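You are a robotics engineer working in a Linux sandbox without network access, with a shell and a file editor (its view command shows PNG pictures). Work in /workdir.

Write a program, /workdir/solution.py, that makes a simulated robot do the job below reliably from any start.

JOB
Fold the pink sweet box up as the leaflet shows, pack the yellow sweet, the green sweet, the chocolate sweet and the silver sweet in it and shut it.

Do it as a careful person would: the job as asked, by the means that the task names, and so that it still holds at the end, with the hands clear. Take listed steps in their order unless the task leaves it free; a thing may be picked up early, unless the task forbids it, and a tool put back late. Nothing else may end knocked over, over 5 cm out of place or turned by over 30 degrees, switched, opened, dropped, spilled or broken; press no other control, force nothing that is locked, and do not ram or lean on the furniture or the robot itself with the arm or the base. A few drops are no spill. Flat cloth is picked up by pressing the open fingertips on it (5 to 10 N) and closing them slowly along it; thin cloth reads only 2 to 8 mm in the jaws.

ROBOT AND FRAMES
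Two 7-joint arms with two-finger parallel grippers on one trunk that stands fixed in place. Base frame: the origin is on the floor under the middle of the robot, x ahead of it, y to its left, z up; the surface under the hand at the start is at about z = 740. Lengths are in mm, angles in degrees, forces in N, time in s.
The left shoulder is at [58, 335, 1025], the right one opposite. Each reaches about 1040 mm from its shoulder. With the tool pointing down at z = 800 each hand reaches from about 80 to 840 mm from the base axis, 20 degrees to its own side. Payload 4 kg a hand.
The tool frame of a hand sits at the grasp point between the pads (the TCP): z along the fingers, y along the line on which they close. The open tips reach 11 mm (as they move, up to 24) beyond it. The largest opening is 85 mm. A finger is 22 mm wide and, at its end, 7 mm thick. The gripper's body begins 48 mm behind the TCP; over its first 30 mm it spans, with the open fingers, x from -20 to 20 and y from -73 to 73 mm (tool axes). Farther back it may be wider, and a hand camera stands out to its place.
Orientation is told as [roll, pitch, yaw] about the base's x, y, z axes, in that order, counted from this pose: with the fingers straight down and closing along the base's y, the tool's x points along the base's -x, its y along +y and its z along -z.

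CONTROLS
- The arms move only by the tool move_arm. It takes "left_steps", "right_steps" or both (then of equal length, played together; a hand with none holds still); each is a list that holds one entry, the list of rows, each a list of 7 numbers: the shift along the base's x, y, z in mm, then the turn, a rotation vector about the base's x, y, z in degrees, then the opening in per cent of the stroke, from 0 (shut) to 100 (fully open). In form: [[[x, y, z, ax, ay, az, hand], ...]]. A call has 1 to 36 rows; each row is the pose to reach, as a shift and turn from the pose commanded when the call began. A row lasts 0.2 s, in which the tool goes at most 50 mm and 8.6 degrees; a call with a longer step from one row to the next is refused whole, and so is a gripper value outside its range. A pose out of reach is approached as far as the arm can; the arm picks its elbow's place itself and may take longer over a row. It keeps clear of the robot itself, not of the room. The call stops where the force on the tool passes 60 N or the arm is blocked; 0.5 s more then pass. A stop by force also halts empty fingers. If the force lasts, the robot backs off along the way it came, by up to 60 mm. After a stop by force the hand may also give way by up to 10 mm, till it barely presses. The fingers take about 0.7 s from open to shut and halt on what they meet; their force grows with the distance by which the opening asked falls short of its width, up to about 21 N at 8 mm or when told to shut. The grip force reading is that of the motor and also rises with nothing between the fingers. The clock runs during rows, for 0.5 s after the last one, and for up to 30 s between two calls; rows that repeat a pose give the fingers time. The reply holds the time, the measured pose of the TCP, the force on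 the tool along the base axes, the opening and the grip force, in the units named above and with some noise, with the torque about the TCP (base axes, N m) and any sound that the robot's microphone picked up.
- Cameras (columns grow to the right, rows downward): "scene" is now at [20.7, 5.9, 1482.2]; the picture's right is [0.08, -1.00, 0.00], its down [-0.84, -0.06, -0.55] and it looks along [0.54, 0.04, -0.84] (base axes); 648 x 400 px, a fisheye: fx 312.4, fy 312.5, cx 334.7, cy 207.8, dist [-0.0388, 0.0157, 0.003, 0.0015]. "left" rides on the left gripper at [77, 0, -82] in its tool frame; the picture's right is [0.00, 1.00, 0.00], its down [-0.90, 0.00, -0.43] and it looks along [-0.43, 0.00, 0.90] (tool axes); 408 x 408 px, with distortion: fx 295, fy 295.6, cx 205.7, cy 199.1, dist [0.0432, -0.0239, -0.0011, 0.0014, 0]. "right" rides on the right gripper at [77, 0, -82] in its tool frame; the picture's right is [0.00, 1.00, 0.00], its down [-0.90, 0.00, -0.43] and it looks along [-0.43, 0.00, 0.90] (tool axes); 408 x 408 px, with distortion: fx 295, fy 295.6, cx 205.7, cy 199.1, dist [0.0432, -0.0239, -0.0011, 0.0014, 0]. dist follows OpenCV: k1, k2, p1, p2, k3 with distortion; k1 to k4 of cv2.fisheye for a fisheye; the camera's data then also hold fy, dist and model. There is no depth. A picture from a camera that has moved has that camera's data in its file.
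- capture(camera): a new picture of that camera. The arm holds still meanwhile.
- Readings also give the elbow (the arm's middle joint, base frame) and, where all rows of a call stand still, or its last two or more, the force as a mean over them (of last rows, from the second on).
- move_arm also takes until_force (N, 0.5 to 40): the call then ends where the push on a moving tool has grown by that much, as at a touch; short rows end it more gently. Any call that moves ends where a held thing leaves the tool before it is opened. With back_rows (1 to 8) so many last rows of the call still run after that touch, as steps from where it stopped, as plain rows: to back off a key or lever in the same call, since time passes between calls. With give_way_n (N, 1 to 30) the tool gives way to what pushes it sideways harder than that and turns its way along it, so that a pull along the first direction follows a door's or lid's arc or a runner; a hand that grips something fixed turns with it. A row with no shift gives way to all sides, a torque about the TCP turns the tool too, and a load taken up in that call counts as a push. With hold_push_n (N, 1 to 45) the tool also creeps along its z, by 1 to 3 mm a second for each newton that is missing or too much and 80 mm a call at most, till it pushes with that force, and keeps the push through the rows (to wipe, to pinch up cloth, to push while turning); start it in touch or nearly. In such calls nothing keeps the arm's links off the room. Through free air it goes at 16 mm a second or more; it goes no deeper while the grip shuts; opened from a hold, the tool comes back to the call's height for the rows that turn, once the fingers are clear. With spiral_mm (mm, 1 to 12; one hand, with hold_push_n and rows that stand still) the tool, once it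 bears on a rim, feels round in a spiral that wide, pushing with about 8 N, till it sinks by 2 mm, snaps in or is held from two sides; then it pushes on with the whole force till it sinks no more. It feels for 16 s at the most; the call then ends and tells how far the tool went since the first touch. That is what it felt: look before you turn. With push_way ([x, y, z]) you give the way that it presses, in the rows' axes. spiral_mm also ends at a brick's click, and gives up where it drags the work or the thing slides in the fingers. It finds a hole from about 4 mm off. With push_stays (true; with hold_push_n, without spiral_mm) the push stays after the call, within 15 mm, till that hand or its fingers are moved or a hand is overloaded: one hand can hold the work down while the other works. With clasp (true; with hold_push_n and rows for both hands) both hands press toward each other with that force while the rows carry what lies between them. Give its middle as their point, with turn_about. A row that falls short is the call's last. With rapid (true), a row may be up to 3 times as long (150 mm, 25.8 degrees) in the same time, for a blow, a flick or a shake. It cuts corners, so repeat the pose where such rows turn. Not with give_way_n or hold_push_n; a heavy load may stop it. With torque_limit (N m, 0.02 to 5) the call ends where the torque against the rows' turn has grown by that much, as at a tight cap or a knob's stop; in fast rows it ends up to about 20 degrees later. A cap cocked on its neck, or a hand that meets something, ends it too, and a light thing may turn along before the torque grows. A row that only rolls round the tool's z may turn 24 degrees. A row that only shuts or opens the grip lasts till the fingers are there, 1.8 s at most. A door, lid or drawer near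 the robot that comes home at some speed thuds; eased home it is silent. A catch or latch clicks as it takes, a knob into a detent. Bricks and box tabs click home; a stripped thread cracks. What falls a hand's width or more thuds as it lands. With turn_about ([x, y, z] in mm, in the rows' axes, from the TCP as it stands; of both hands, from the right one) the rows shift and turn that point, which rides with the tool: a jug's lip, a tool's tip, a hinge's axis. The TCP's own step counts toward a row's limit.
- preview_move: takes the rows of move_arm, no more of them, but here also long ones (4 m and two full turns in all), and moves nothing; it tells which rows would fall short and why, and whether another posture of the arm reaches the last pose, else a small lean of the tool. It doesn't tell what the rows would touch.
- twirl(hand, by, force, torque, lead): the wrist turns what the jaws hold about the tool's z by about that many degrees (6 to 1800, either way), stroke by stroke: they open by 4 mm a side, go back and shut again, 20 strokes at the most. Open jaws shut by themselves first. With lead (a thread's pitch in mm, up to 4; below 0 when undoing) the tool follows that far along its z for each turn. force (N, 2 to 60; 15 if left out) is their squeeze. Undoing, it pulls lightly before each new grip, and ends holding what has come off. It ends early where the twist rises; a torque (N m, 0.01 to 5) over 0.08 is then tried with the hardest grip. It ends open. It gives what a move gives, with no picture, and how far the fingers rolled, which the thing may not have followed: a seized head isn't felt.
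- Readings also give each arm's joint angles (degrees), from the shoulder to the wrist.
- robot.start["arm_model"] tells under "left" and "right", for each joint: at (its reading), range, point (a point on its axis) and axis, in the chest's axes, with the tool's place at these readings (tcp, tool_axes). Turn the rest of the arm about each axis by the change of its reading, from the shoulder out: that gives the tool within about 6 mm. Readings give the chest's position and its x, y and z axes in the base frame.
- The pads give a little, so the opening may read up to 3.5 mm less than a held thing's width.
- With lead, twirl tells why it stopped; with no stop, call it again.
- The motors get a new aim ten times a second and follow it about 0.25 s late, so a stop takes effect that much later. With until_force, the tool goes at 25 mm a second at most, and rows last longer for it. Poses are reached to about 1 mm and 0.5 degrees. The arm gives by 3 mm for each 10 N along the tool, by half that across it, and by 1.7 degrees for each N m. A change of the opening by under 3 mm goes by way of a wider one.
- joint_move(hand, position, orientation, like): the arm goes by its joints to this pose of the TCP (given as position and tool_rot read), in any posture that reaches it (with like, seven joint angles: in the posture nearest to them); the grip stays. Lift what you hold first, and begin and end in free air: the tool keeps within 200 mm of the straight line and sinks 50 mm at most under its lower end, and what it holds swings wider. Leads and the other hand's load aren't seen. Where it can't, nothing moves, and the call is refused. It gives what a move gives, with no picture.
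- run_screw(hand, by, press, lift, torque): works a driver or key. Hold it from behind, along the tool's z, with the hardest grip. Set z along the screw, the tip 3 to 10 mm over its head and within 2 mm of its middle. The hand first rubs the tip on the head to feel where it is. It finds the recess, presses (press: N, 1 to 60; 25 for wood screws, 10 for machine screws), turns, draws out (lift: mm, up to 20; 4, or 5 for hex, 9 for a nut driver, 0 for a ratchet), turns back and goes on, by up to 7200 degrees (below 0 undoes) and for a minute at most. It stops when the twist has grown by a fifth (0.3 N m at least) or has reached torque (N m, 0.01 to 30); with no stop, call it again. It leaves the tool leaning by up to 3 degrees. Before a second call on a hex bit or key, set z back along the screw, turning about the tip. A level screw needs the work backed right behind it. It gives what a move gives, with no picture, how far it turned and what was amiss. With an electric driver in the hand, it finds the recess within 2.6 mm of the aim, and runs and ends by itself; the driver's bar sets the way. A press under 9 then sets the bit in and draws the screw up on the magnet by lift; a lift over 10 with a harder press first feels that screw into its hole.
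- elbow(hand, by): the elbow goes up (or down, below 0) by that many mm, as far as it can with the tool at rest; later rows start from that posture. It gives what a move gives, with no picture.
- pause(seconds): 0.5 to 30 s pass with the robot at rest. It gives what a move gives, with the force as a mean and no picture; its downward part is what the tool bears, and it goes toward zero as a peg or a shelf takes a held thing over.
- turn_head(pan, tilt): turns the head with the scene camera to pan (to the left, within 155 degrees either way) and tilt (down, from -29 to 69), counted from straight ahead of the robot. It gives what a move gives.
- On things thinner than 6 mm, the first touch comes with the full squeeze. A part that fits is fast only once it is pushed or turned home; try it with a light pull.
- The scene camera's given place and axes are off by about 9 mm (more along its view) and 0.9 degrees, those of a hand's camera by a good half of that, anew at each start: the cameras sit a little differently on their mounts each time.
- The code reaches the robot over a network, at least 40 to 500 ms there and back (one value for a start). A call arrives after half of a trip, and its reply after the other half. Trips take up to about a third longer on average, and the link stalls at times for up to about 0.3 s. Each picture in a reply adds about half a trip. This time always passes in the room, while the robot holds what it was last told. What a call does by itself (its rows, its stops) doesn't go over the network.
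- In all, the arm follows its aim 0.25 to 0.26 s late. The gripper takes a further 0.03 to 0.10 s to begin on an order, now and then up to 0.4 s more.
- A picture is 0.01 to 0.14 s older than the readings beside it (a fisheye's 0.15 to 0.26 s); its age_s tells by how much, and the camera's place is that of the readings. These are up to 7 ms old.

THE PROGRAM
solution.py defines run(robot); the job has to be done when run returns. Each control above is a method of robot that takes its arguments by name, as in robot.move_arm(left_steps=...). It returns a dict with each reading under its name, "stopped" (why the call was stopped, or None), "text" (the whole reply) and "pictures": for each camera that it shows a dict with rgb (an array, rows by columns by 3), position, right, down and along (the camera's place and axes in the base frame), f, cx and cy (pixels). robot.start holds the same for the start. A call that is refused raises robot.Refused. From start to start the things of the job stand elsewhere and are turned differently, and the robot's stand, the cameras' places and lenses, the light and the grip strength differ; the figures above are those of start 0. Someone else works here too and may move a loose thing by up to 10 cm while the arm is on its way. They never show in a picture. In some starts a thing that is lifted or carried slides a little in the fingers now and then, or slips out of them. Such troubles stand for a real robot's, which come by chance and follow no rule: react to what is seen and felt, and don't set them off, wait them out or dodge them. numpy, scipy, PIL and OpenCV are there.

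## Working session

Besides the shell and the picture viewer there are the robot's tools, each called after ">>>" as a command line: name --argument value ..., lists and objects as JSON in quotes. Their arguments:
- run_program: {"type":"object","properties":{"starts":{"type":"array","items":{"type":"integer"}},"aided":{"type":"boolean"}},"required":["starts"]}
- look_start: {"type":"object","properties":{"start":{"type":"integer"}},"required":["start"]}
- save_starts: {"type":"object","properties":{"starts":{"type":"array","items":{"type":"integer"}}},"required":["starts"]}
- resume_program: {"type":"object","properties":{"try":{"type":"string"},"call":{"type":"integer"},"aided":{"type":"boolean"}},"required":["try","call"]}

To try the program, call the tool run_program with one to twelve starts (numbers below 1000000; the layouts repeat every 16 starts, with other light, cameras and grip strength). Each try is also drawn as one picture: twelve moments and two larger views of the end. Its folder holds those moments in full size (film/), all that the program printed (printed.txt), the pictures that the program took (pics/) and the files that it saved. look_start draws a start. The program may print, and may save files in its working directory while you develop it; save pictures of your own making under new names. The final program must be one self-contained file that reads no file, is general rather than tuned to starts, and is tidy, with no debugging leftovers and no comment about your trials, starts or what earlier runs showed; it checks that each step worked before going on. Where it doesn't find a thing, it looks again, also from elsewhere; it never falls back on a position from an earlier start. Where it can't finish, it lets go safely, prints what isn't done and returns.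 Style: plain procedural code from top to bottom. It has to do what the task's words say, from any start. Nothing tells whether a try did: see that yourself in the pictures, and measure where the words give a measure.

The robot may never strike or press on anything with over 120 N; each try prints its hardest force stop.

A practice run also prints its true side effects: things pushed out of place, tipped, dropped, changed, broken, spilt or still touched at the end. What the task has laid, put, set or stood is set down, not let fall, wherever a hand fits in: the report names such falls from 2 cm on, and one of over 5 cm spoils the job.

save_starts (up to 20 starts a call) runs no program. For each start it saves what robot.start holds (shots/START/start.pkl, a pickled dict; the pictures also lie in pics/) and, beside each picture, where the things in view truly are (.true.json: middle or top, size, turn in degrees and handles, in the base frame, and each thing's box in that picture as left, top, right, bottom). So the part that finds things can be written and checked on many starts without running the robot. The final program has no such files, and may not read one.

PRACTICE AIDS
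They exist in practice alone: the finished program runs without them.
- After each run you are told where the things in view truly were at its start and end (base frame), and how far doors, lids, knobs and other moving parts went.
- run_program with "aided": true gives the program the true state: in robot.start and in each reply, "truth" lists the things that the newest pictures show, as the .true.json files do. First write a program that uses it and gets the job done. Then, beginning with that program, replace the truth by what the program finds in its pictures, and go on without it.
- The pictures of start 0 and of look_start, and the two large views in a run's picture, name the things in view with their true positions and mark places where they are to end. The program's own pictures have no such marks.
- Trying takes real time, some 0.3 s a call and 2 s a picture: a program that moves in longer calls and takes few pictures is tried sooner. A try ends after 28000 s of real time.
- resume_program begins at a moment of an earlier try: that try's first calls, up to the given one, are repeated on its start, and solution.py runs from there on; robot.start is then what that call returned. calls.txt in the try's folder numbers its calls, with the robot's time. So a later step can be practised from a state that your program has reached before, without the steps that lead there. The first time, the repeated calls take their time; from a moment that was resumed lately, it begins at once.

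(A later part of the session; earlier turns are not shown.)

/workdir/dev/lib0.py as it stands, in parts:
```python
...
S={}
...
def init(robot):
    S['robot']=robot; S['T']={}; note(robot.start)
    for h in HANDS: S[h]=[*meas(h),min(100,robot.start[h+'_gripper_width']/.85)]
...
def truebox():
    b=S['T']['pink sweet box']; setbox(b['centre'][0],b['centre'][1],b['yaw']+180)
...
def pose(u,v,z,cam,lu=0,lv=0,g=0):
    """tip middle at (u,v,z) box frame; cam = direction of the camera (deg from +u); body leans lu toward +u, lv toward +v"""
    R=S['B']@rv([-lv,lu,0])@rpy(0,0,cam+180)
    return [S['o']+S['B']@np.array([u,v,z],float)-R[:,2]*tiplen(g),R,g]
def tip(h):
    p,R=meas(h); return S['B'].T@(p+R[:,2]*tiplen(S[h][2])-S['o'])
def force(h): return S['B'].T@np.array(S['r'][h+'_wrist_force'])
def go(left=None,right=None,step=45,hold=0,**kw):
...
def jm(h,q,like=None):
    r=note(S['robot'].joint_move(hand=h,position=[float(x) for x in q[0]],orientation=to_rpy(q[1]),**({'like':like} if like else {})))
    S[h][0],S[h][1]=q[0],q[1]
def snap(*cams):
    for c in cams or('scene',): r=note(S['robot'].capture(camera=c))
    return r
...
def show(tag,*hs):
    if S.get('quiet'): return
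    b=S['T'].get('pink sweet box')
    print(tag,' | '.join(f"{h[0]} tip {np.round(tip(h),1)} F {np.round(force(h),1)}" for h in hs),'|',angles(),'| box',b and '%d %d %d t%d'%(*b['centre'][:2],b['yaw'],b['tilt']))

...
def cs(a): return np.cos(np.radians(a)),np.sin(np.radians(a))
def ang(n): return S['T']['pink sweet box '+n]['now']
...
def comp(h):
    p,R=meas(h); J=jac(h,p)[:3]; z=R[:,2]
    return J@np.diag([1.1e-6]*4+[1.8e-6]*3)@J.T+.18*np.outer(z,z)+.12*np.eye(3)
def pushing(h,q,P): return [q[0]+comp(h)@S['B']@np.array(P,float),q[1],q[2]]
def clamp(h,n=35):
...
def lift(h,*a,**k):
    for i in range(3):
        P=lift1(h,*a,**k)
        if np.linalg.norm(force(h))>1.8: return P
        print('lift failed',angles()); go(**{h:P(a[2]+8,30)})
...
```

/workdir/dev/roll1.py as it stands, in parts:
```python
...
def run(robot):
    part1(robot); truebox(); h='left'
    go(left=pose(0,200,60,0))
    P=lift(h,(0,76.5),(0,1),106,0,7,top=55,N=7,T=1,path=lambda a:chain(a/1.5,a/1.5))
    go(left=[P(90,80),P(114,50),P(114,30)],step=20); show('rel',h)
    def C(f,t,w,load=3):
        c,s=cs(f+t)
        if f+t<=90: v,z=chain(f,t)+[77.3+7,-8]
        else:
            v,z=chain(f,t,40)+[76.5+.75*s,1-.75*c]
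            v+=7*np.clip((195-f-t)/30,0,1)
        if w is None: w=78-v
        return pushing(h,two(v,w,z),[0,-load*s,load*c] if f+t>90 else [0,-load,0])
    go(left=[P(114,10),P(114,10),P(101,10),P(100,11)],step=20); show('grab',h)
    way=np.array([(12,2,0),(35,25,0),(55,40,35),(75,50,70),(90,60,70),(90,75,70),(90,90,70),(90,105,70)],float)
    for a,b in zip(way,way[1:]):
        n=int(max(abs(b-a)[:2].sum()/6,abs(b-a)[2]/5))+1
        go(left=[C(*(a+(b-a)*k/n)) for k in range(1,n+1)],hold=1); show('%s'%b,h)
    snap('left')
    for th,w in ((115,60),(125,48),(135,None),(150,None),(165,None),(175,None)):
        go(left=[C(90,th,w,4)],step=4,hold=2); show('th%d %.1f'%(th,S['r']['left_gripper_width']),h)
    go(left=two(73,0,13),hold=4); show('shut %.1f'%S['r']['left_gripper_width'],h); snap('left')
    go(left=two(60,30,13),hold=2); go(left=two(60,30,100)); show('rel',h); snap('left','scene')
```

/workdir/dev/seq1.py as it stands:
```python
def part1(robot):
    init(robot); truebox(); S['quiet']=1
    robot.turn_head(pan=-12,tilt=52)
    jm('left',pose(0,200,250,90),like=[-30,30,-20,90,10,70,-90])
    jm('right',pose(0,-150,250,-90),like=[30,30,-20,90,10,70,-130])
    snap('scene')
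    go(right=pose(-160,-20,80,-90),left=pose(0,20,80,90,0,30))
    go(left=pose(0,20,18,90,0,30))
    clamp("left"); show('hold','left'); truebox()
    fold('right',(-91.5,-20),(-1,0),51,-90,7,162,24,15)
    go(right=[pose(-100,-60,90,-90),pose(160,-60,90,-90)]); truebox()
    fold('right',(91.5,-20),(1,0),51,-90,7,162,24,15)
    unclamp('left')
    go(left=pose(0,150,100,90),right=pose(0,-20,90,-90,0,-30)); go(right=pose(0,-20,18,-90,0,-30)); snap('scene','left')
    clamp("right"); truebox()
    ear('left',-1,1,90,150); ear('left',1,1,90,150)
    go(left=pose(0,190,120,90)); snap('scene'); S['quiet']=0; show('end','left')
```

>>> run_program --starts '[13]' --aided true

```text
start 13: the program crashed; ended at 161 s after 56 calls; force stops 0; side effects: sweet box is still touched; picture: runs/027_start13/film.png
truly, at the start (base frame, mm): pink sweet box middle [472.0, -126.0, 741.0], turned -178.0 degrees; yellow sweet middle [540.0, 282.0, 753.0], turned -133.0 degrees; pink sweet box inside top [472.0, -127.0, 743.0], turned -178.0 degrees; green sweet middle [490.0, 228.0, 753.0], turned -133.0 degrees; chocolate sweet middle [594.0, 232.0, 753.0], turned -133.0 degrees; silver sweet middle [544.0, 178.0, 752.0], turned -133.0 degrees; pink sweet box left side middle [589.0, -121.0, 741.0], turned to 0.0 degrees (shut 90.0, open 0.0); pink sweet box left front ear middle [585.0, -19.0, 741.0], turned to -0.0 degrees (shut 90.0, open 0.0); pink sweet box front wall middle [468.0, -24.0, 741.0], turned to -0.0 degrees (shut 90.0, open 0.0); sweets tray middle [542.0, 230.0, 746.0], turned -133.0 degrees; pink sweet box left back ear middle [593.0, -223.0, 741.0], turned to 0.0 degrees (shut 90.0, open 0.0); pink sweet box back wall middle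 [476.0, -228.0, 741.0], turned to -0.0 degrees (shut 90.0, open 0.0); pink sweet box wall top middle [467.0, 5.0, 741.0], turned to -0.0 degrees (shut 90.0, open 0.0); pink sweet box inner wall middle [466.0, 34.0, 741.0], turned to -0.0 degrees (shut 90.0, open 0.0); sweet box leaflet middle [797.0, -125.0, 873.0], turned -102.0 degrees; pink sweet box right side middle [355.0, -130.0, 741.0], turned to 0.0 degrees (shut 90.0, open 0.0)
truly, at the end (base frame, mm): pink sweet box middle [469.0, -122.0, 741.0], turned -177.0 degrees; yellow sweet middle [540.0, 282.0, 753.0], turned -133.0 degrees; pink sweet box inside top [469.0, -124.0, 743.0], turned -177.0 degrees; green sweet middle [490.0, 228.0, 753.0], turned -133.0 degrees; chocolate sweet middle [594.0, 232.0, 753.0], turned -133.0 degrees; silver sweet middle [544.0, 178.0, 752.0], turned -133.0 degrees; pink sweet box inner wall middle [461.0, 37.0, 742.0], turned to -0.6 degrees (shut 90.0, open 0.0); pink sweet box back wall middle [474.0, -225.0, 741.0], turned to 0.3 degrees (shut 90.0, open 0.0); pink sweet box wall top middle [463.0, 9.0, 742.0], turned to -0.6 degrees (shut 90.0, open 0.0); pink sweet box left side middle [563.0, -118.0, 767.0], turned to 83.8 degrees (shut 90.0, open 0.0); pink sweet box right side middle [376.0, -127.0, 767.0], turned to 84.8 degrees (shut 90.0, open 0.0); pink sweet box front wall middle [464.0, -20.0, 742.0], turned to 0.6 degrees (shut 90.0, open 0.0); pink sweet box left front ear middle [531.0, -41.0, 770.0], turned to 80.3 degrees (shut 90.0, open 0.0); pink sweet box right back ear middle [361.0, -222.0, 765.0], turned to -42.6 degrees (shut 90.0, open 0.0); pink sweet box right front ear middle [400.0, -47.0, 770.0], turned to 79.6 degrees (shut 90.0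, open 0.0); pink sweet box lid middle [479.0, -321.0, 742.0], turned to -0.3 degrees (shut 90.0, open 0.0)
truly, parts that move: pink sweet box left side turns from 90 (shut) to 0 (open) degrees: 0 at the start, 0 to 161.6 on the way, 83.8 at the end; pink sweet box left front ear turns from 90 (shut) to 0 (open) degrees: -0 at the start, -78.9 to 152.5 on the way, 80.3 at the end; pink sweet box front wall turns from 90 (shut) to 0 (open) degrees: -0 at the start, -0 to 0.9 on the way, 0.6 at the end; pink sweet box left back ear turns from 90 (shut) to 0 (open) degrees: 0 at the start, -78.9 to 0.1 on the way, -42.5 at the end; pink sweet box back wall turns from 90 (shut) to 0 (open) degrees: -0 at the start, -0 to 0.3 on the way, 0.3 at the end; pink sweet box wall top turns from 90 (shut) to 0 (open) degrees: -0 at the start, -1 to -0 on the way, -0.6 at the end; pink sweet box inner wall turns from 90 (shut) to 0 (open) degrees: -0 at the start, -1 to -0 on the way, -0.6 at the end; pink sweet box right side turns from 90 (shut) to 0 (open) degrees: 0 at the start, 0 to 161.3 on the way, 84.8 at the end
end l tip [  0.6 191.  120.2] F [ 0.   0.4 -1. ] | ls=84 lfe=80 lbe=-43 rs=85 rfe=80 rbe=-43 | box 469 -122 -177 t0
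  edge at 105.6 of 106.0 z -0.2 N 6.3 Fz 1.8
  lifted l tip [  0.8 142.1  78.7] F [-0.1 -0.3  0. ] | ls=84 lfe=80 lbe=-43 rs=85 rfe=80 rbe=-43 | box 469 -122 -177 t0
lift failed ls=84 lfe=80 lbe=-43 rs=85 rfe=80 rbe=-43
  edge at 105.4 of 106.0 z -0.2 N 6.8 Fz 4.5
  edge at 105.1 of 106.0 z -0.2 N 6.8 Fz 1.1
  lifted l tip [  1.  139.7  80.4] F [-0.2  0.1 -0.4] | ls=84 lfe=80 lbe=-42 rs=85 rfe=80 rbe=-43 | box 469 -122 -177 t0
lift failed ls=84 lfe=80 lbe=-42 rs=85 rfe=80 rbe=-43
  edge at 105.2 of 106.0 z -0.1 N 6.5 Fz 1.8
  lifted l tip [  0.  139.9  79.6] F [0.1 0.3 0.7] | ls=84 lfe=80 lbe=-42 rs=85 rfe=80 rbe=-43 | box 469 -122 -177 t0
lift failed ls=84 lfe=80 lbe=-42 rs=85 rfe=80 rbe=-43
Traceback (most recent call last):
  File "solution.py", line 166, in run
    go(left=[P(90,80),P(114,50),P(114,30)],step=20); show('rel',h)
             ~^^^^^^^
TypeError: 'NoneType' object is not callable
```

```bash
cd /workdir; cat > dev/e1.py <<'E'
def chain(f,t,r=48.): return 51.1*np.array(cs(f))+6.8*np.array(cs(f+t/2))+r*np.array(cs(f+t))
def trylift(h,H,e,L,cam,w,N,fz=1.5):
    H=np.array(H,float); e=np.array(e,float); e3=np.r_[e,0]; up=np.array([0,0,1.])
    P=lambda d,z:pose(*(H+e*(d+w)),z,cam)
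    go(**{h:P(L+8,8)},step=25)
    go(**{h:[pushing(h,P(L+8,0),-5*up),pushing(h,P(L+1,0),-5*up-3*e3),pushing(h,P(L,0),-N*e3-5*up),pushing(h,P(L,0),-N*e3-2*up)]},step=3,hold=3)
    for i in range(4):
        f=force(h); t=tip(h); d=(t[:2]-H)@e-w
        if f@e3>N-1.5 and f[2]<fz+2: break
        go(**{h:pushing(h,S[h],-(N-f@e3)*e3+(f[2]-fz)*up)},hold=3)
    print('cam %d N %d: d %.1f z %.1f N %.1f Fz %.1f'%(cam,N,d,t[2],f@e3,f[2]),np.round(S['B'].T@comp(h)@S['B'],2)[1:,1:].ravel())
    q0=list(S[h])
    for a in (3,6,9,12,15,18,22,26,30,35):
        x,z=chain(a,a)
        go(**{h:[q0[0]+S['B']@((x-106)*e3+z*up),q0[1],0]},step=3,hold=1); f=force(h); t=tip(h)
        A=[ang('front wall'),ang('wall top'),ang('inner wall')]; a=np.cumsum(A)
        print('  tip %.1f %.1f N %.1f Fz %.1f edge %.1f %.1f'%(t[1]-w-76.5,t[2],f@e3,f[2],np.cos(np.radians(a))@[51.1,6.8,48],np.sin(np.radians(a))@[51.1,6.8,48]),A)
        if a[2]<2 and z>10: break
    go(**{h:P(L+12,60)},step=25)
def run(robot):
    init(robot); truebox()
    robot.turn_head(pan=-12,tilt=52)
    jm('left',pose(0,200,250,90),like=[-30,30,-20,90,10,70,-90])
    jm('right',pose(0,-150,250,-90),like=[30,30,-20,90,10,70,-130])
    snap('scene')
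    go(left=pose(0,200,60,90),right=pose(0,-20,90,-90,0,-30)); go(right=pose(0,-20,18,-90,0,-30))
    clamp("right"); truebox()
    for cam,w in ((0,7),(90,11)):
        go(left=pose(0,210,40,cam))
        truebox(); trylift('left',(0,76.5),(0,1),106,cam,w,8)
E
cat dev/lib0.py dev/e1.py > solution.py
```

```text
(no output)
```

>>> run_program --starts '[13]' --aided true

```text
start 13: the program ran to its end; ended at 72 s after 33 calls; force stops 0; side effects: sweet box is still touched; picture: runs/028_start13/film.png
truly, at the start (base frame, mm): pink sweet box middle [472.0, -126.0, 741.0], turned -178.0 degrees; yellow sweet middle [540.0, 282.0, 753.0], turned -133.0 degrees; pink sweet box inside top [472.0, -127.0, 743.0], turned -178.0 degrees; green sweet middle [490.0, 228.0, 753.0], turned -133.0 degrees; chocolate sweet middle [594.0, 232.0, 753.0], turned -133.0 degrees; silver sweet middle [544.0, 178.0, 752.0], turned -133.0 degrees; pink sweet box left side middle [589.0, -121.0, 741.0], turned to 0.0 degrees (shut 90.0, open 0.0); pink sweet box left front ear middle [585.0, -19.0, 741.0], turned to -0.0 degrees (shut 90.0, open 0.0); pink sweet box front wall middle [468.0, -24.0, 741.0], turned to -0.0 degrees (shut 90.0, open 0.0); sweets tray middle [542.0, 230.0, 746.0], turned -133.0 degrees; pink sweet box left back ear middle [593.0, -223.0, 741.0], turned to 0.0 degrees (shut 90.0, open 0.0); pink sweet box back wall middle [476.0, -228.0, 741.0], turned to -0.0 degrees (shut 90.0, open 0.0); pink sweet box wall top middle [467.0, 5.0, 741.0], turned to -0.0 degrees (shut 90.0, open 0.0); pink sweet box inner wall middle [466.0, 34.0, 741.0], turned to -0.0 degrees (shut 90.0, open 0.0); sweet box leaflet middle [797.0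, -125.0, 873.0], turned -102.0 degrees; pink sweet box right side middle [355.0, -130.0, 741.0], turned to 0.0 degrees (shut 90.0, open 0.0)
truly, at the end (base frame, mm): pink sweet box middle [472.0, -126.0, 741.0], turned -178.0 degrees; yellow sweet middle [540.0, 282.0, 753.0], turned -133.0 degrees; pink sweet box inside top [472.0, -128.0, 743.0], turned -178.0 degrees; green sweet middle [490.0, 228.0, 753.0], turned -133.0 degrees; chocolate sweet middle [594.0, 232.0, 753.0], turned -133.0 degrees; silver sweet middle [544.0, 178.0, 752.0], turned -133.0 degrees; pink sweet box back wall middle [476.0, -229.0, 741.0], turned to 0.1 degrees (shut 90.0, open 0.0); pink sweet box inner wall middle [466.0, 30.0, 760.0], turned to -0.1 degrees (shut 90.0, open 0.0); pink sweet box wall top middle [467.0, 4.0, 749.0], turned to 14.5 degrees (shut 90.0, open 0.0); pink sweet box right side middle [355.0, -131.0, 742.0], turned to 0.1 degrees (shut 90.0, open 0.0); pink sweet box left side middle [589.0, -122.0, 742.0], turned to 0.1 degrees (shut 90.0, open 0.0); pink sweet box front wall middle [468.0, -24.0, 745.0], turned to 7.3 degrees (shut 90.0, open 0.0); pink sweet box right back ear middle [359.0, -233.0, 742.0], turned to 0.1 degrees (shut 90.0, open 0.0); pink sweet box lid middle [480.0, -325.0, 742.0], turned to -0.1 degrees (shut 90.0, open 0.0); pink sweet box left front ear middle [585.0, -19.0, 742.0], turned to -0.0 degrees (shut 90.0, open 0.0); pink sweet box right front ear middle [351.0, -29.0, 742.0], turned to -0.0 degrees (shut 90.0, open 0.0)
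truly, parts that move: pink sweet box left side turns from 90 (shut) to 0 (open) degrees: 0 at the start, 0 to 0.1 on the way, 0.1 at the end; pink sweet box left front ear turns from 90 (shut) to 0 (open) degrees: -0 at the start, -0 to -0 on the way, -0 at the end; pink sweet box front wall turns from 90 (shut) to 0 (open) degrees: -0 at the start, -0 to 28.6 on the way, 7.3 at the end; pink sweet box left back ear turns from 90 (shut) to 0 (open) degrees: 0 at the start, 0 to 0.1 on the way, 0.1 at the end; pink sweet box back wall turns from 90 (shut) to 0 (open) degrees: -0 at the start, -0 to 0.1 on the way, 0.1 at the end; pink sweet box wall top turns from 90 (shut) to 0 (open) degrees: -0 at the start, -1.1 to 37.2 on the way, 14.5 at the end; pink sweet box inner wall turns from 90 (shut) to 0 (open) degrees: -0 at the start, -0.8 to 14.3 on the way, -0.1 at the end; pink sweet box right side turns from 90 (shut) to 0 (open) degrees: 0 at the start, 0 to 0.1 on the way, 0.1 at the end
cam 0 N 8: d 105.2 z 0.3 N 7.5 Fz 2.9 [ 0.74 -0.15 -0.15  0.58]
  tip 105.2 5.9 N 8.0 Fz 0.8 edge 105.7 6.0 [1.8, 1.6, 1.4]
  tip 104.0 13.6 N 7.6 Fz 0.4 edge 104.8 13.7 [3.8, 3.9, 3.6]
  tip 101.9 22.8 N 7.0 Fz 0.8 edge 102.9 22.8 [6.7, 6.2, 5.7]
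  tip 99.0 30.8 N 7.5 Fz 0.0 edge 100.0 30.8 [8.2, 9.5, 8.8]
  tip 95.7 38.9 N 7.6 Fz 2.0 edge 96.7 38.5 [11.1, 11.3, 10.5]
  tip 91.7 46.2 N 6.6 Fz 1.3 edge 92.7 45.7 [13.6, 13.5, 12.5]
  tip 82.2 55.0 N -0.5 Fz 0.0 edge 105.9 0.1 [1.0, -1.1, -0.8]
cam 90 N 8: d 106.7 z 0.1 N 9.0 Fz 0.6 [ 0.75 -0.15 -0.15  0.59]
  tip 106.4 7.5 N 9.4 Fz -0.3 edge 105.6 7.4 [3.3, 0.9, 0.5]
  tip 105.5 15.0 N 8.1 Fz 0.6 edge 104.7 15.0 [5.2, 3.3, 2.8]
  tip 103.6 23.9 N 7.4 Fz 1.2 edge 102.7 23.6 [7.2, 6.2, 5.6]
  tip 100.9 31.3 N 9.1 Fz 2.0 edge 100.1 31.0 [8.9, 8.9, 8.2]
  tip 97.3 38.9 N 8.9 Fz 2.2 edge 96.6 38.2 [10.2, 12.1, 11.3]
  tip 93.4 46.0 N 7.9 Fz 1.8 edge 92.4 45.3 [12.5, 14.5, 13.5]
  tip 85.7 55.4 N 6.8 Fz 1.9 edge 84.3 54.4 [13.9, 24.1, 14.3]
  tip 77.8 64.0 N 5.0 Fz 0.9 edge 76.5 62.8 [18.1, 28.6, 14.3]
  tip 70.2 71.0 N 4.6 Fz 1.4 edge 68.8 69.6 [22.2, 33.3, 13.0]
  tip 58.7 79.3 N 2.6 Fz 0.8 edge 57.6 77.6 [28.6, 37.2, 12.3]
```

```bash
cd /workdir
python3 - <<'E'
s=open('dev/roll1.py').read()
s=s.replace("""    go(left=pose(0,200,60,0))
    P=lift(h,(0,76.5),(0,1),106,0,7,top=55,N=7,T=1,path=lambda a:chain(a/1.5,a/1.5))
    go(left=[P(90,80),P(114,50),P(114,30)],step=20); show('rel',h)
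""","""    go(left=pose(0,200,60,90))
    P=lift(h,(0,76.5),(0,1),106,90,11.8,top=52,N=8,T=1,path=lambda a:chain(a/1.5,a/1.5))
    go(left=[P(90,80),P(120,50),pose(0,205,40,0)],step=20); show('rel',h)
    P=lambda d,z:pose(0,76.5+6.3+d,z,0)
""")
s=s.replace("P(114,10),P(114,10),P(101,10),P(100,11)","P(114,17),P(114,17),P(100,17),P(99,17)").replace("(12,2,0),(35,25,0)","(9,15,0),(35,35,0)").replace("(55,40,35),(75,50,70)","(55,45,35),(75,50,70)")
open('dev/roll1.py','w').write(s)
E
cat dev/lib0.py dev/seq1.py dev/roll1.py > solution.py
```

```text
(no output)
```

>>> run_program --starts '[13]' --aided true

```text
start 13: the program ran to its end; ended at 163 s after 67 calls; force stops 0; side effects: sweet box is still touched; picture: runs/029_start13/film.png
truly, at the start (base frame, mm): pink sweet box middle [472.0, -126.0, 741.0], turned -178.0 degrees; yellow sweet middle [540.0, 282.0, 753.0], turned -133.0 degrees; pink sweet box inside top [472.0, -127.0, 743.0], turned -178.0 degrees; green sweet middle [490.0, 228.0, 753.0], turned -133.0 degrees; chocolate sweet middle [594.0, 232.0, 753.0], turned -133.0 degrees; silver sweet middle [544.0, 178.0, 752.0], turned -133.0 degrees; pink sweet box left side middle [589.0, -121.0, 741.0], turned to 0.0 degrees (shut 90.0, open 0.0); pink sweet box left front ear middle [585.0, -19.0, 741.0], turned to -0.0 degrees (shut 90.0, open 0.0); pink sweet box front wall middle [468.0, -24.0, 741.0], turned to -0.0 degrees (shut 90.0, open 0.0); sweets tray middle [542.0, 230.0, 746.0], turned -133.0 degrees; pink sweet box left back ear middle [593.0, -223.0, 741.0], turned to 0.0 degrees (shut 90.0, open 0.0); pink sweet box back wall middle [476.0, -228.0, 741.0], turned to -0.0 degrees (shut 90.0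, open 0.0); pink sweet box wall top middle [467.0, 5.0, 741.0], turned to -0.0 degrees (shut 90.0, open 0.0); pink sweet box inner wall middle [466.0, 34.0, 741.0], turned to -0.0 degrees (shut 90.0, open 0.0); sweet box leaflet middle [797.0, -125.0, 873.0], turned -102.0 degrees; pink sweet box right side middle [355.0, -130.0, 741.0], turned to 0.0 degrees (shut 90.0, open 0.0)
truly, at the end (base frame, mm): pink sweet box middle [468.0, -123.0, 741.0], turned -177.0 degrees; yellow sweet middle [540.0, 282.0, 753.0], turned -133.0 degrees; pink sweet box inside top [468.0, -125.0, 743.0], turned -177.0 degrees; green sweet middle [490.0, 228.0, 753.0], turned -133.0 degrees; chocolate sweet middle [594.0, 232.0, 753.0], turned -133.0 degrees; silver sweet middle [544.0, 178.0, 752.0], turned -133.0 degrees; pink sweet box inner wall middle [462.0, -4.0, 806.0], turned to 1.4 degrees (shut 90.0, open 0.0); pink sweet box wall top middle [463.0, -7.0, 777.0], turned to 44.7 degrees (shut 90.0, open 0.0); pink sweet box back wall middle [473.0, -225.0, 742.0], turned to 0.1 degrees (shut 90.0, open 0.0); pink sweet box front wall middle [463.0, -27.0, 758.0], turned to 39.1 degrees (shut 90.0, open 0.0); pink sweet box right front ear middle [399.0, -48.0, 770.0], turned to 80.8 degrees (shut 90.0, open 0.0); pink sweet box left front ear middle [530.0, -41.0, 770.0], turned to 78.1 degrees (shut 90.0, open 0.0); pink sweet box left side middle [562.0, -119.0, 767.0], turned to 83.1 degrees (shut 90.0, open 0.0); pink sweet box right side middle [373.0, -127.0, 767.0], turned to 83.1 degrees (shut 90.0, open 0.0); pink sweet box right back ear middle [359.0, -222.0, 764.0], turned to -42.5 degrees (shut 90.0, open 0.0); pink sweet box lid middle [477.0, -322.0, 742.0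], turned to -0.1 degrees (shut 90.0, open 0.0)
truly, parts that move: pink sweet box left side turns from 90 (shut) to 0 (open) degrees: 0 at the start, 0 to 161.6 on the way, 83.1 at the end; pink sweet box left front ear turns from 90 (shut) to 0 (open) degrees: -0 at the start, -78.9 to 148.1 on the way, 78.1 at the end; pink sweet box front wall turns from 90 (shut) to 0 (open) degrees: -0 at the start, -0 to 78.1 on the way, 39.1 at the end; pink sweet box left back ear turns from 90 (shut) to 0 (open) degrees: 0 at the start, -78.9 to 0.1 on the way, -42.6 at the end; pink sweet box back wall turns from 90 (shut) to 0 (open) degrees: -0 at the start, -0 to 0.2 on the way, 0.1 at the end; pink sweet box wall top turns from 90 (shut) to 0 (open) degrees: -0 at the start, -0 to 81.3 on the way, 44.7 at the end; pink sweet box inner wall turns from 90 (shut) to 0 (open) degrees: -0 at the start, -0.7 to 14.1 on the way, 1.4 at the end; pink sweet box right side turns from 90 (shut) to 0 (open) degrees: 0 at the start, 0 to 161.2 on the way, 83.1 at the end
43 wt=29 iw=14 rs=85 rfe=81 rbe=-42 | box 468 -122 -177 t0
rel l tip [  1.5 204.5  40.2] F [-1.   0.7  0. ] | ls=84 lfe=78 fw=7 lbe=-43 wt=9 rs=85 rfe=81 rbe=-42 | box 468 -122 -177 t0
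grab l tip [  0.3 186.1  18.9] F [-1.3  6.7  1.8] | ls=84 lfe=78 fw=6 lbe=-43 wt=10 rs=85 rfe=81 rbe=-42 | box 468 -122 -177 t0
[35. 35.  0.] l tip [  0.  146.4  72.5] F [-2.9  4.5  2.9] | ls=84 lfe=78 fw=27 lbe=-43 wt=33 iw=13 rs=85 rfe=81 rbe=-42 | box 468 -122 -177 t0
[55. 45. 35.] l tip [  0.5 123.   90.8] F [1.5 1.8 0.8] | ls=83 lfe=81 fw=49 lbe=-43 wt=35 iw=11 rs=84 rfe=82 rbe=-42 | box 468 -122 -177 t0
[75. 50. 70.] l tip [ -0.4 106.2  91.4] F [-0.3  1.1  2.8] | ls=83 lfe=86 fw=68 lbe=-43 wt=35 iw=10 rs=83 rfe=86 rbe=-42 | box 468 -122 -177 t0
[90. 60. 70.] l tip [-0.5 78.7 80.6] F [0.  0.7 3. ] | ls=83 lfe=88 fw=78 lbe=-43 wt=37 iw=11 rs=83 rfe=88 rbe=-42 | box 468 -122 -177 t0
[90. 75. 70.] l tip [-0.4 75.4 69.4] F [0.2 0.1 3.5] | ls=83 lfe=86 fw=72 lbe=-43 wt=47 iw=12 rs=83 rfe=86 rbe=-42 | box 468 -122 -177 t0
[90. 90. 70.] l tip [-0.3 69.5 58.9] F [-1.5 -0.2  3.6] | ls=83 lfe=86 fw=70 lbe=-43 wt=57 iw=12 rs=83 rfe=86 rbe=-42 | box 468 -122 -177 t0
[ 90. 105.  70.] l tip [-0.3 66.9 46.4] F [-1.4  0.8  3.3] | ls=83 lfe=85 fw=65 lbe=-43 wt=78 iw=11 rs=83 rfe=85 rbe=-42 | box 468 -122 -177 t0
th115 70.7 l tip [ 0.1 67.2 42. ] F [-0.6  4.   9.4] | ls=83 lfe=86 fw=70 lbe=-43 wt=58 iw=6 rs=83 rfe=86 rbe=-42 | box 468 -122 -177 t0
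th125 71.4 l tip [ 0.3 64.8 38.8] F [-2.7  7.  14.7] | ls=83 lfe=86 fw=72 lbe=-43 wt=57 iw=6 rs=83 rfe=86 rbe=-42 | box 468 -122 -177 t0
th135 72.6 l tip [ 0.4 63.4 35.6] F [-5.6  7.8 18.6] | ls=83 lfe=87 fw=73 lbe=-43 wt=58 iw=6 rs=83 rfe=87 rbe=-42 | box 468 -123 -177 t0
th150 73.1 l tip [ 0.3 69.6 31.8] F [-4.4 11.5 25.1] | ls=83 lfe=85 fw=66 lbe=-43 wt=65 iw=7 rs=83 rfe=85 rbe=-42 | box 468 -123 -177 t0
th165 73.1 l tip [ 0.7 77.4 25.8] F [-7.  16.  23.9] | ls=83 lfe=83 fw=55 lbe=-43 wt=74 iw=9 rs=83 rfe=83 rbe=-42 | box 468 -123 -177 t0
th175 73.1 l tip [ 0.7 82.1 21.6] F [-6.5 15.4 18.9] | ls=83 lfe=81 fw=48 lbe=-43 wt=81 iw=10 rs=83 rfe=81 rbe=-42 | box 468 -123 -177 t0
shut 73.1 l tip [ 1.  80.3 22.8] F [-4.4 16.9 19. ] | ls=83 lfe=82 fw=51 lbe=-43 wt=78 iw=10 rs=83 rfe=82 rbe=-42 | box 468 -123 -177 t0
   ! ['stopped in row 2 (left hand): the held thing left the tool; the commanded pose is now the measured one']
rel l tip [ 1.2 70.8 71.9] F [-0.2 -1.3  4.9] | ls=83 lfe=78 fw=39 lbe=-43 wt=45 rs=83 rfe=81 rbe=-42 | box 468 -123 -177 t0
```

```bash
cd /workdir; ls runs/029_start13/pics/*.png runs/029_start13/film; cat tmp/m.py; python3 tmp/m.py 029_start13 left 0 9 4
```

```text
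runs/029_start13/pics/000_left.png
runs/029_start13/pics/000_right.png
runs/029_start13/pics/000_scene.png
runs/029_start13/pics/006_scene.png
runs/029_start13/pics/041_scene.png
runs/029_start13/pics/042_left.png
runs/029_start13/pics/055_scene.png
runs/029_start13/pics/073_left.png
runs/029_start13/pics/083_left.png
runs/029_start13/pics/086_left.png
runs/029_start13/pics/087_scene.png

runs/029_start13/film:
00_0s.png
01_18s.png
02_32s.png
03_46s.png
04_57s.png
05_75s.png
06_91s.png
07_107s.png
08_119s.png
09_134s.png
10_159s.png
11_163s.png
import sys,glob,cv2,numpy as np
# m.py RUN pattern [from] [to] [cols]: montage of pictures
run=glob.glob(f'/workdir/runs/{sys.argv[1]}_*')[0]; pat=sys.argv[2]
f=sorted(glob.glob(f'{run}/pics/*.png')); f=[x for x in f if any(p in x.split('/')[-1] for p in pat.split(','))]
a=int(sys.argv[3]) if len(sys.argv)>3 else 0; b=int(sys.argv[4]) if len(sys.argv)>4 else 999; cols=int(sys.argv[5]) if len(sys.argv)>5 else 3
f=f[a:b]; ims=[]
for x in f:
    i=cv2.imread(x)
    if 'scene' in x: i=cv2.resize(i[40:312,200:472],(408,408),interpolation=cv2.INTER_CUBIC)
    i=i.copy(); cv2.putText(i,x.split('/')[-1][:-4],(4,16),0,.55,(0,255,255),2); ims.append(i)
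while len(ims)%cols: ims.append(ims[0]*0)
cv2.imwrite('/workdir/tmp/a.png',np.vstack([np.hstack(ims[i:i+cols]) for i in range(0,len(ims),cols)])); print(len(f))Traceback (most recent call last):
  File "/workdir/tmp/m.py", line 3, in <module>
    run=glob.glob(f'/workdir/runs/{sys.argv[1]}_*')[0]; pat=sys.argv[2]
        ~~~~~~~~~~~~~~~~~~~~~~~~~~~~~~~~~~~~~~~~~~~^^^
IndexError: list index out of range
```

View /workdir/tmp/a.png

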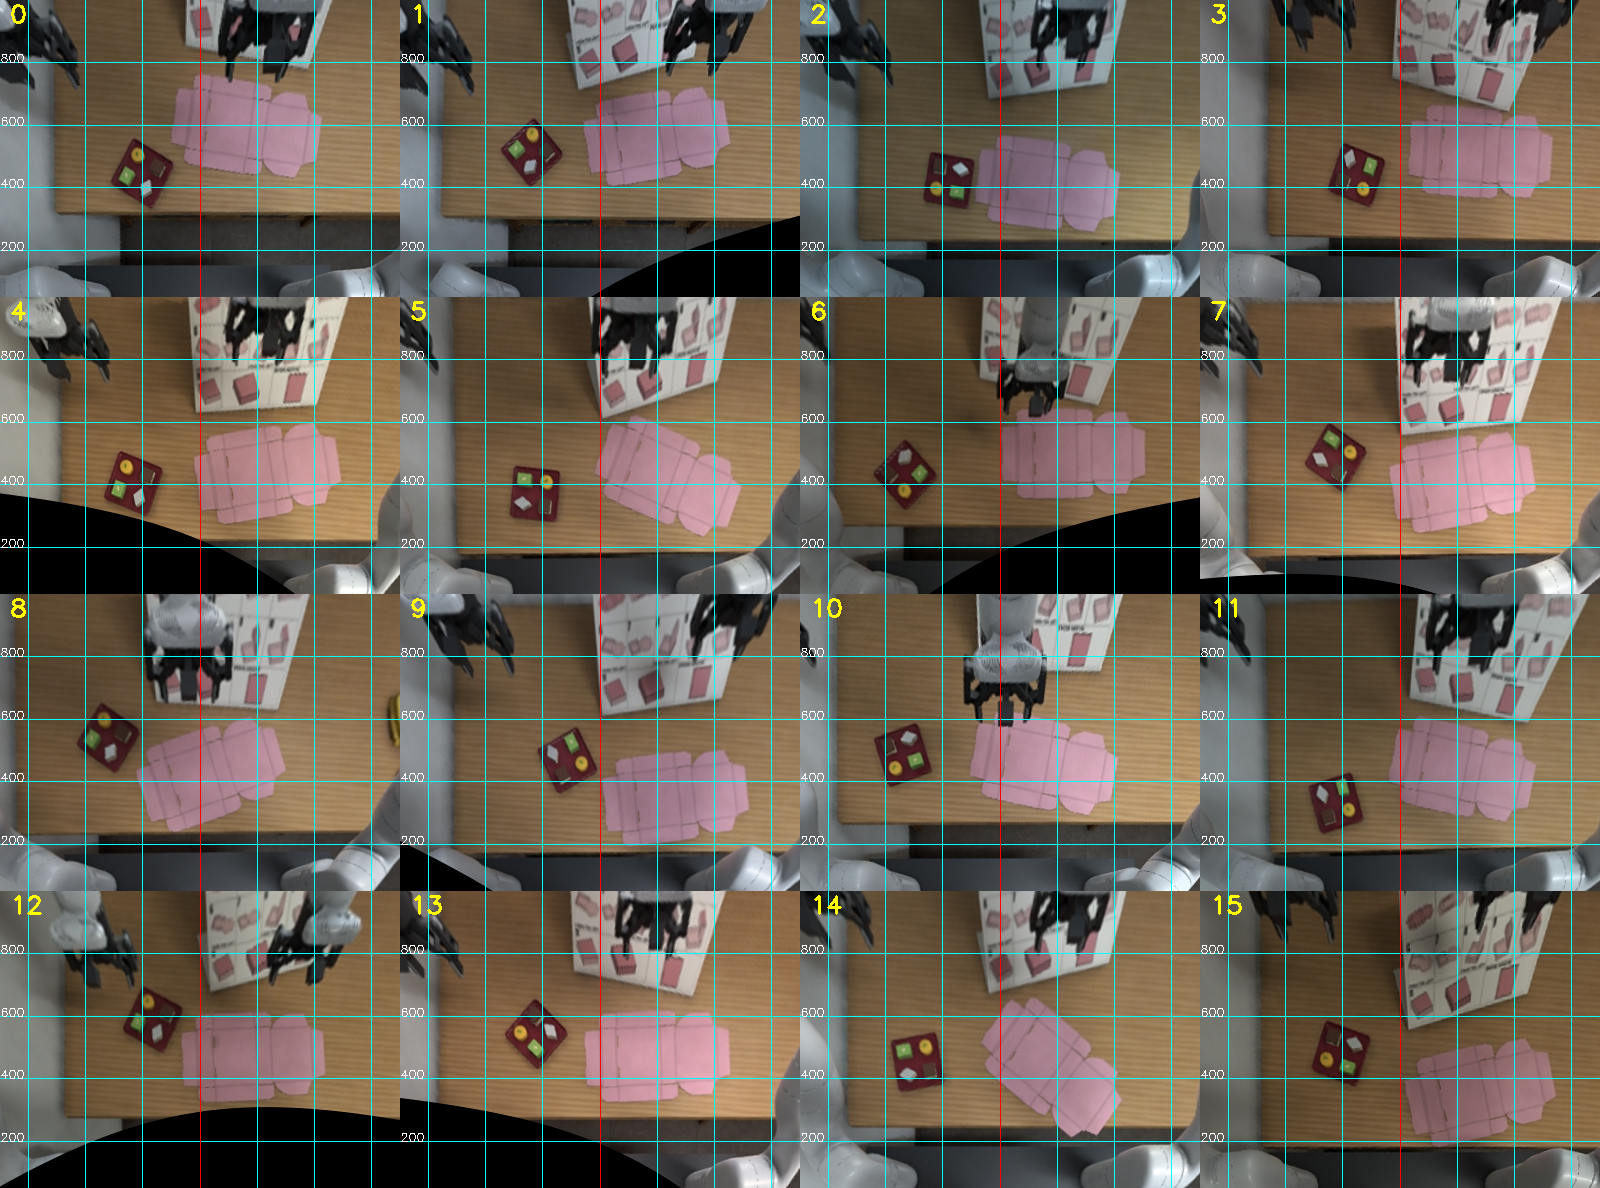

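```bash
cd /workdir; python3 tmp/m.py 029 left 2 9 3
```

```text
3
```

View /workdir/tmp/a.png

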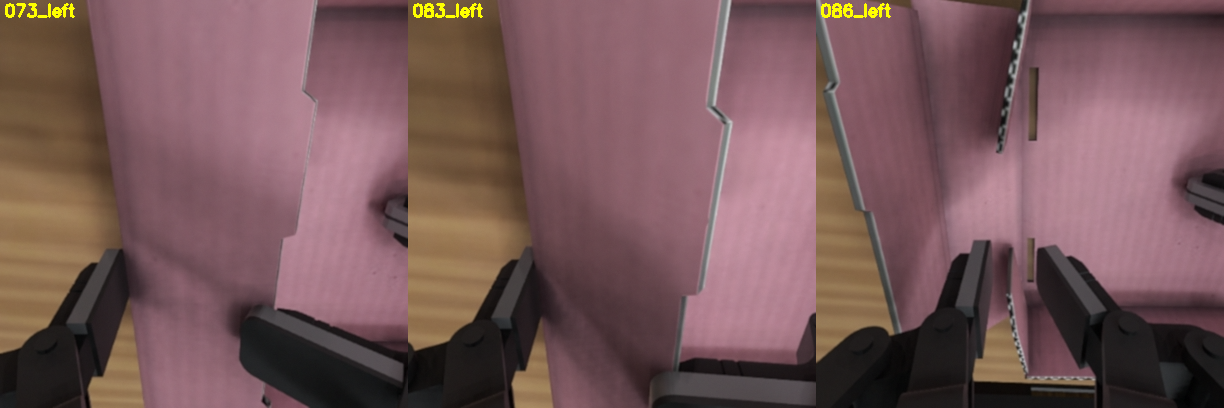

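```bash
cd /workdir
cat > dev/roll1.py <<'E'
def chain(f,t,r=48.):
    iw=min(t/2,max(14,t-90)); return 51.1*np.array(cs(f))+6.8*np.array(cs(f+t-iw))+r*np.array(cs(f+t))
def grab(h,H,e,L,cam,w,N):
    H=np.array(H,float); e=np.array(e,float); e3=np.r_[e,0]; up=np.array([0,0,1.])
    P=lambda d,z:pose(*(H+e*(d+w)),z,cam)
    go(**{h:P(L+8,10)},step=25)
    go(**{h:[pushing(h,P(L+8,0),-5*up),pushing(h,P(L+1,0),-5*up-3*e3),pushing(h,P(L,0),-N*e3-5*up),pushing(h,P(L,0),-N*e3-2*up)]},step=3,hold=3)
    for i in range(4):
        f=force(h); t=tip(h); d=(t[:2]-H)@e-w
        if f@e3>N-2 and f[2]<3.5: break
        go(**{h:pushing(h,S[h],-(N-f@e3)*e3+(f[2]-1.5)*up)},hold=3)
    print('  edge at %.1f of %.1f z %.1f N %.1f Fz %.1f'%(d,L,t[2],f@e3,f[2]))
    def Q(x,z,fx=0,fz=0): return pushing(h,P(x+d-L,z),fx*e3+fz*up)
    return Q
def fork(v,z,w,lean,u=0):
    c,s=cs(lean); return pose(u,v-w/2*c,z+w/2*s,0,0,lean,g=min(100,max(0,w/.85)))
def run(robot):
    part1(robot); truebox(); h='left'
    go(left=pose(0,200,60,90))
    Q=grab(h,(0,76.5),(0,1),106,90,11.8,8)
    go(left=[Q(*chain(min(8,t/3),t),-8+t/20,0) for t in np.r_[1,2.5,4:66:3]],hold=1); show('lift',h)
    go(left=[Q(95,50),Q(114,30),Q(114,18),Q(114,18)],step=20); show('rel',h)
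    def C(t,load=3):
        f=8*np.clip((160-t)/60,0,1)*min(1,t/60); c,s=cs(f+t)
        if f+t<=90: x,z=chain(f,t); return Q(x+.75,z-9,-load,0)
        x,z=chain(f,t,38); return Q(x+.75*s,z+1-.75*c,-load*s,load*c)
    go(left=[C(32),C(32)]+[C(t) for t in range(36,121,6)],hold=1); show('120',h)
    go(left=[C(t,4) for t in range(126,161,6)],hold=1); show('156',h)
    go(left=[C(t,6) for t in range(162,181,6)]+[C(184,10)],hold=4); show('184',h); snap('left')
    go(left=[C(t,0) for t in range(175,80,-12)]+[Q(75,55)]); show('rel',h)
    Q=grab(h,(0,76.5),(0,1),52,90,11.8,9)
    go(left=[Q(52*cs(a)[0],52*cs(a)[1],-9*cs(a)[0]-min(4,a/3)*cs(a)[1],-9*cs(a)[1]+min(4,a/3)*cs(a)[0]) for a in np.r_[2,4,6:58:4]],hold=1); show('lift2',h)
    go(left=[Q(50,45),Q(70,45),Q(70,100)],step=20); show('rel',h); snap('left','scene')
E
cat dev/lib0.py dev/seq1.py dev/roll1.py > solution.py
```

```text
(no output)
```

>>> run_program --starts '[13]' --aided true

```text
start 13: the program ran to its end; ended at 157 s after 61 calls; force stops 0; side effects: sweet box is still touched; picture: runs/030_start13/film.png
truly, at the start (base frame, mm): pink sweet box middle [472.0, -126.0, 741.0], turned -178.0 degrees; yellow sweet middle [540.0, 282.0, 753.0], turned -133.0 degrees; pink sweet box inside top [472.0, -127.0, 743.0], turned -178.0 degrees; green sweet middle [490.0, 228.0, 753.0], turned -133.0 degrees; chocolate sweet middle [594.0, 232.0, 753.0], turned -133.0 degrees; silver sweet middle [544.0, 178.0, 752.0], turned -133.0 degrees; pink sweet box left side middle [589.0, -121.0, 741.0], turned to 0.0 degrees (shut 90.0, open 0.0); pink sweet box left front ear middle [585.0, -19.0, 741.0], turned to -0.0 degrees (shut 90.0, open 0.0); pink sweet box front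 wall middle [468.0, -24.0, 741.0], turned to -0.0 degrees (shut 90.0, open 0.0); sweets tray middle [542.0, 230.0, 746.0], turned -133.0 degrees; pink sweet box left back ear middle [593.0, -223.0, 741.0], turned to 0.0 degrees (shut 90.0, open 0.0); pink sweet box back wall middle [476.0, -228.0, 741.0], turned to -0.0 degrees (shut 90.0, open 0.0); pink sweet box wall top middle [467.0, 5.0, 741.0], turned to -0.0 degrees (shut 90.0, open 0.0); pink sweet box inner wall middle [466.0, 34.0, 741.0], turned to -0.0 degrees (shut 90.0, open 0.0); sweet box leaflet middle [797.0, -125.0, 873.0], turned -102.0 degrees; pink sweet box right side middle [355.0, -130.0, 741.0], turned to 0.0 degrees (shut 90.0, open 0.0)
truly, at the end (base frame, mm): pink sweet box middle [469.0, -123.0, 741.0], turned -177.0 degrees; yellow sweet middle [540.0, 282.0, 753.0], turned -133.0 degrees; pink sweet box inside top [469.0, -124.0, 743.0], turned -177.0 degrees; green sweet middle [490.0, 228.0, 753.0], turned -133.0 degrees; chocolate sweet middle [594.0, 232.0, 753.0], turned -133.0 degrees; silver sweet middle [544.0, 178.0, 752.0], turned -133.0 degrees; pink sweet box back wall middle [474.0, -225.0, 741.0], turned to 0.2 degrees (shut 90.0, open 0.0); pink sweet box left side middle [563.0, -118.0, 767.0], turned to 83.4 degrees (shut 90.0, open 0.0); pink sweet box right side middle [375.0, -127.0, 767.0], turned to 84.7 degrees (shut 90.0, open 0.0); pink sweet box inner wall middle [461.0, 37.0, 745.0], turned to -1.5 degrees (shut 90.0, open 0.0); pink sweet box wall top middle [462.0, 8.0, 742.0], turned to 6.9 degrees (shut 90.0, open 0.0); pink sweet box front wall middle [464.0, -20.0, 741.0], turned to -0.0 degrees (shut 90.0, open 0.0); pink sweet box left front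 ear middle [531.0, -41.0, 770.0], turned to 78.8 degrees (shut 90.0, open 0.0); pink sweet box right front ear middle [400.0, -47.0, 770.0], turned to 79.8 degrees (shut 90.0, open 0.0); pink sweet box right back ear middle [360.0, -222.0, 765.0], turned to -42.6 degrees (shut 90.0, open 0.0); pink sweet box lid middle [478.0, -322.0, 742.0], turned to -0.2 degrees (shut 90.0, open 0.0)
truly, parts that move: pink sweet box left side turns from 90 (shut) to 0 (open) degrees: 0 at the start, 0 to 161.6 on the way, 83.4 at the end; pink sweet box left front ear turns from 90 (shut) to 0 (open) degrees: -0 at the start, -78.9 to 149.4 on the way, 78.8 at the end; pink sweet box front wall turns from 90 (shut) to 0 (open) degrees: -0 at the start, -0.1 to 0.2 on the way, -0 at the end; pink sweet box left back ear turns from 90 (shut) to 0 (open) degrees: 0 at the start, -78.9 to 0.1 on the way, -42.6 at the end; pink sweet box back wall turns from 90 (shut) to 0 (open) degrees: -0 at the start, -0 to 0.2 on the way, 0.2 at the end; pink sweet box wall top turns from 90 (shut) to 0 (open) degrees: -0 at the start, -0 to 8.2 on the way, 6.9 at the end; pink sweet box inner wall turns from 90 (shut) to 0 (open) degrees: -0 at the start, -1.5 to -0 on the way, -1.5 at the end; pink sweet box right side turns from 90 (shut) to 0 (open) degrees: 0 at the start, 0 to 161.3 on the way, 84.7 at the end
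end l tip [  1.1 190.5 120.8] F [-0.1  0.8  0.8] | ls=83 lfe=79 lbe=-43 rs=85 rfe=80 rbe=-43 | box 469 -122 -177 t0
  edge at 105.8 of 106.0 z -0.2 N 8.4 Fz 1.6
lift l tip [ -0.1 153.2  60.2] F [-0.  -0.1  0.3] | ls=83 lfe=79 lbe=-43 wt=8 rs=85 rfe=80 rbe=-43 | box 469 -122 -177 t0
rel l tip [  0.6 203.1  18.3] F [-0.3  0.2  0.4] | ls=83 lfe=79 lbe=-43 wt=8 rs=85 rfe=80 rbe=-43 | box 469 -122 -177 t0
120 l tip [  0.1 115.8  43.2] F [ 0.3 -0.1  0.3] | ls=83 lfe=79 lbe=-43 wt=8 rs=85 rfe=80 rbe=-43 | box 469 -122 -177 t0
156 l tip [  0.5 103.2  20.9] F [-0.3  0.2  0.5] | ls=83 lfe=79 lbe=-43 wt=8 rs=85 rfe=80 rbe=-43 | box 469 -122 -177 t0
184 l tip [ -0.7 101.6   2.6] F [-1.9  0.1  7.5] | ls=83 lfe=79 lbe=-43 wt=8 rs=85 rfe=80 rbe=-43 | box 469 -123 -177 t0
rel l tip [  0.4 162.4  57. ] F [-0.5 -0.2 -0.2] | ls=83 lfe=79 lbe=-43 wt=8 rs=85 rfe=80 rbe=-43 | box 469 -123 -177 t0
  edge at 27.4 of 52.0 z 6.9 N -0.1 Fz -0.4
lift2 l tip [-1.9 88.4 41.2] F [-0.4  0.1  0.1] | ls=83 lfe=79 lbe=-43 wt=7 rs=85 rfe=80 rbe=-43 | box 469 -123 -177 t0
rel l tip [  0.5 133.2  98.8] F [-0.6  0.4 -0.3] | ls=83 lfe=79 lbe=-43 wt=7 rs=85 rfe=80 rbe=-43 | box 469 -123 -177 t0
```

```bash
cd /workdir
python3 - <<'E'
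s=open('dev/roll1.py').read()
s=s.replace("np.r_[1,2.5,4:66:3]","np.r_[1,2.5,4:44:3]")
s=s.replace("go(left=[Q(95,50),Q(114,30),Q(114,18),Q(114,18)],step=20)","go(left=[Q(105,35),Q(114,20),Q(114,4),Q(114,2)],step=15)")
s=s.replace("return Q(x+.75,z-9,-load,0)","return Q(x+.75,max(2,z-9),-load-3*c,0)")
s=s.replace("[C(32),C(32)]+[C(t) for t in range(36,121,6)]","[C(8),C(8),C(8)]+[C(t) for t in range(12,121,5)]")
s=s.replace("np.r_[2,4,6:58:4]","np.r_[2,4,6:50:4]")
open('dev/roll1.py','w').write(s)
E
cat dev/lib0.py dev/seq1.py dev/roll1.py > solution.py
```

```text
(no output)
```

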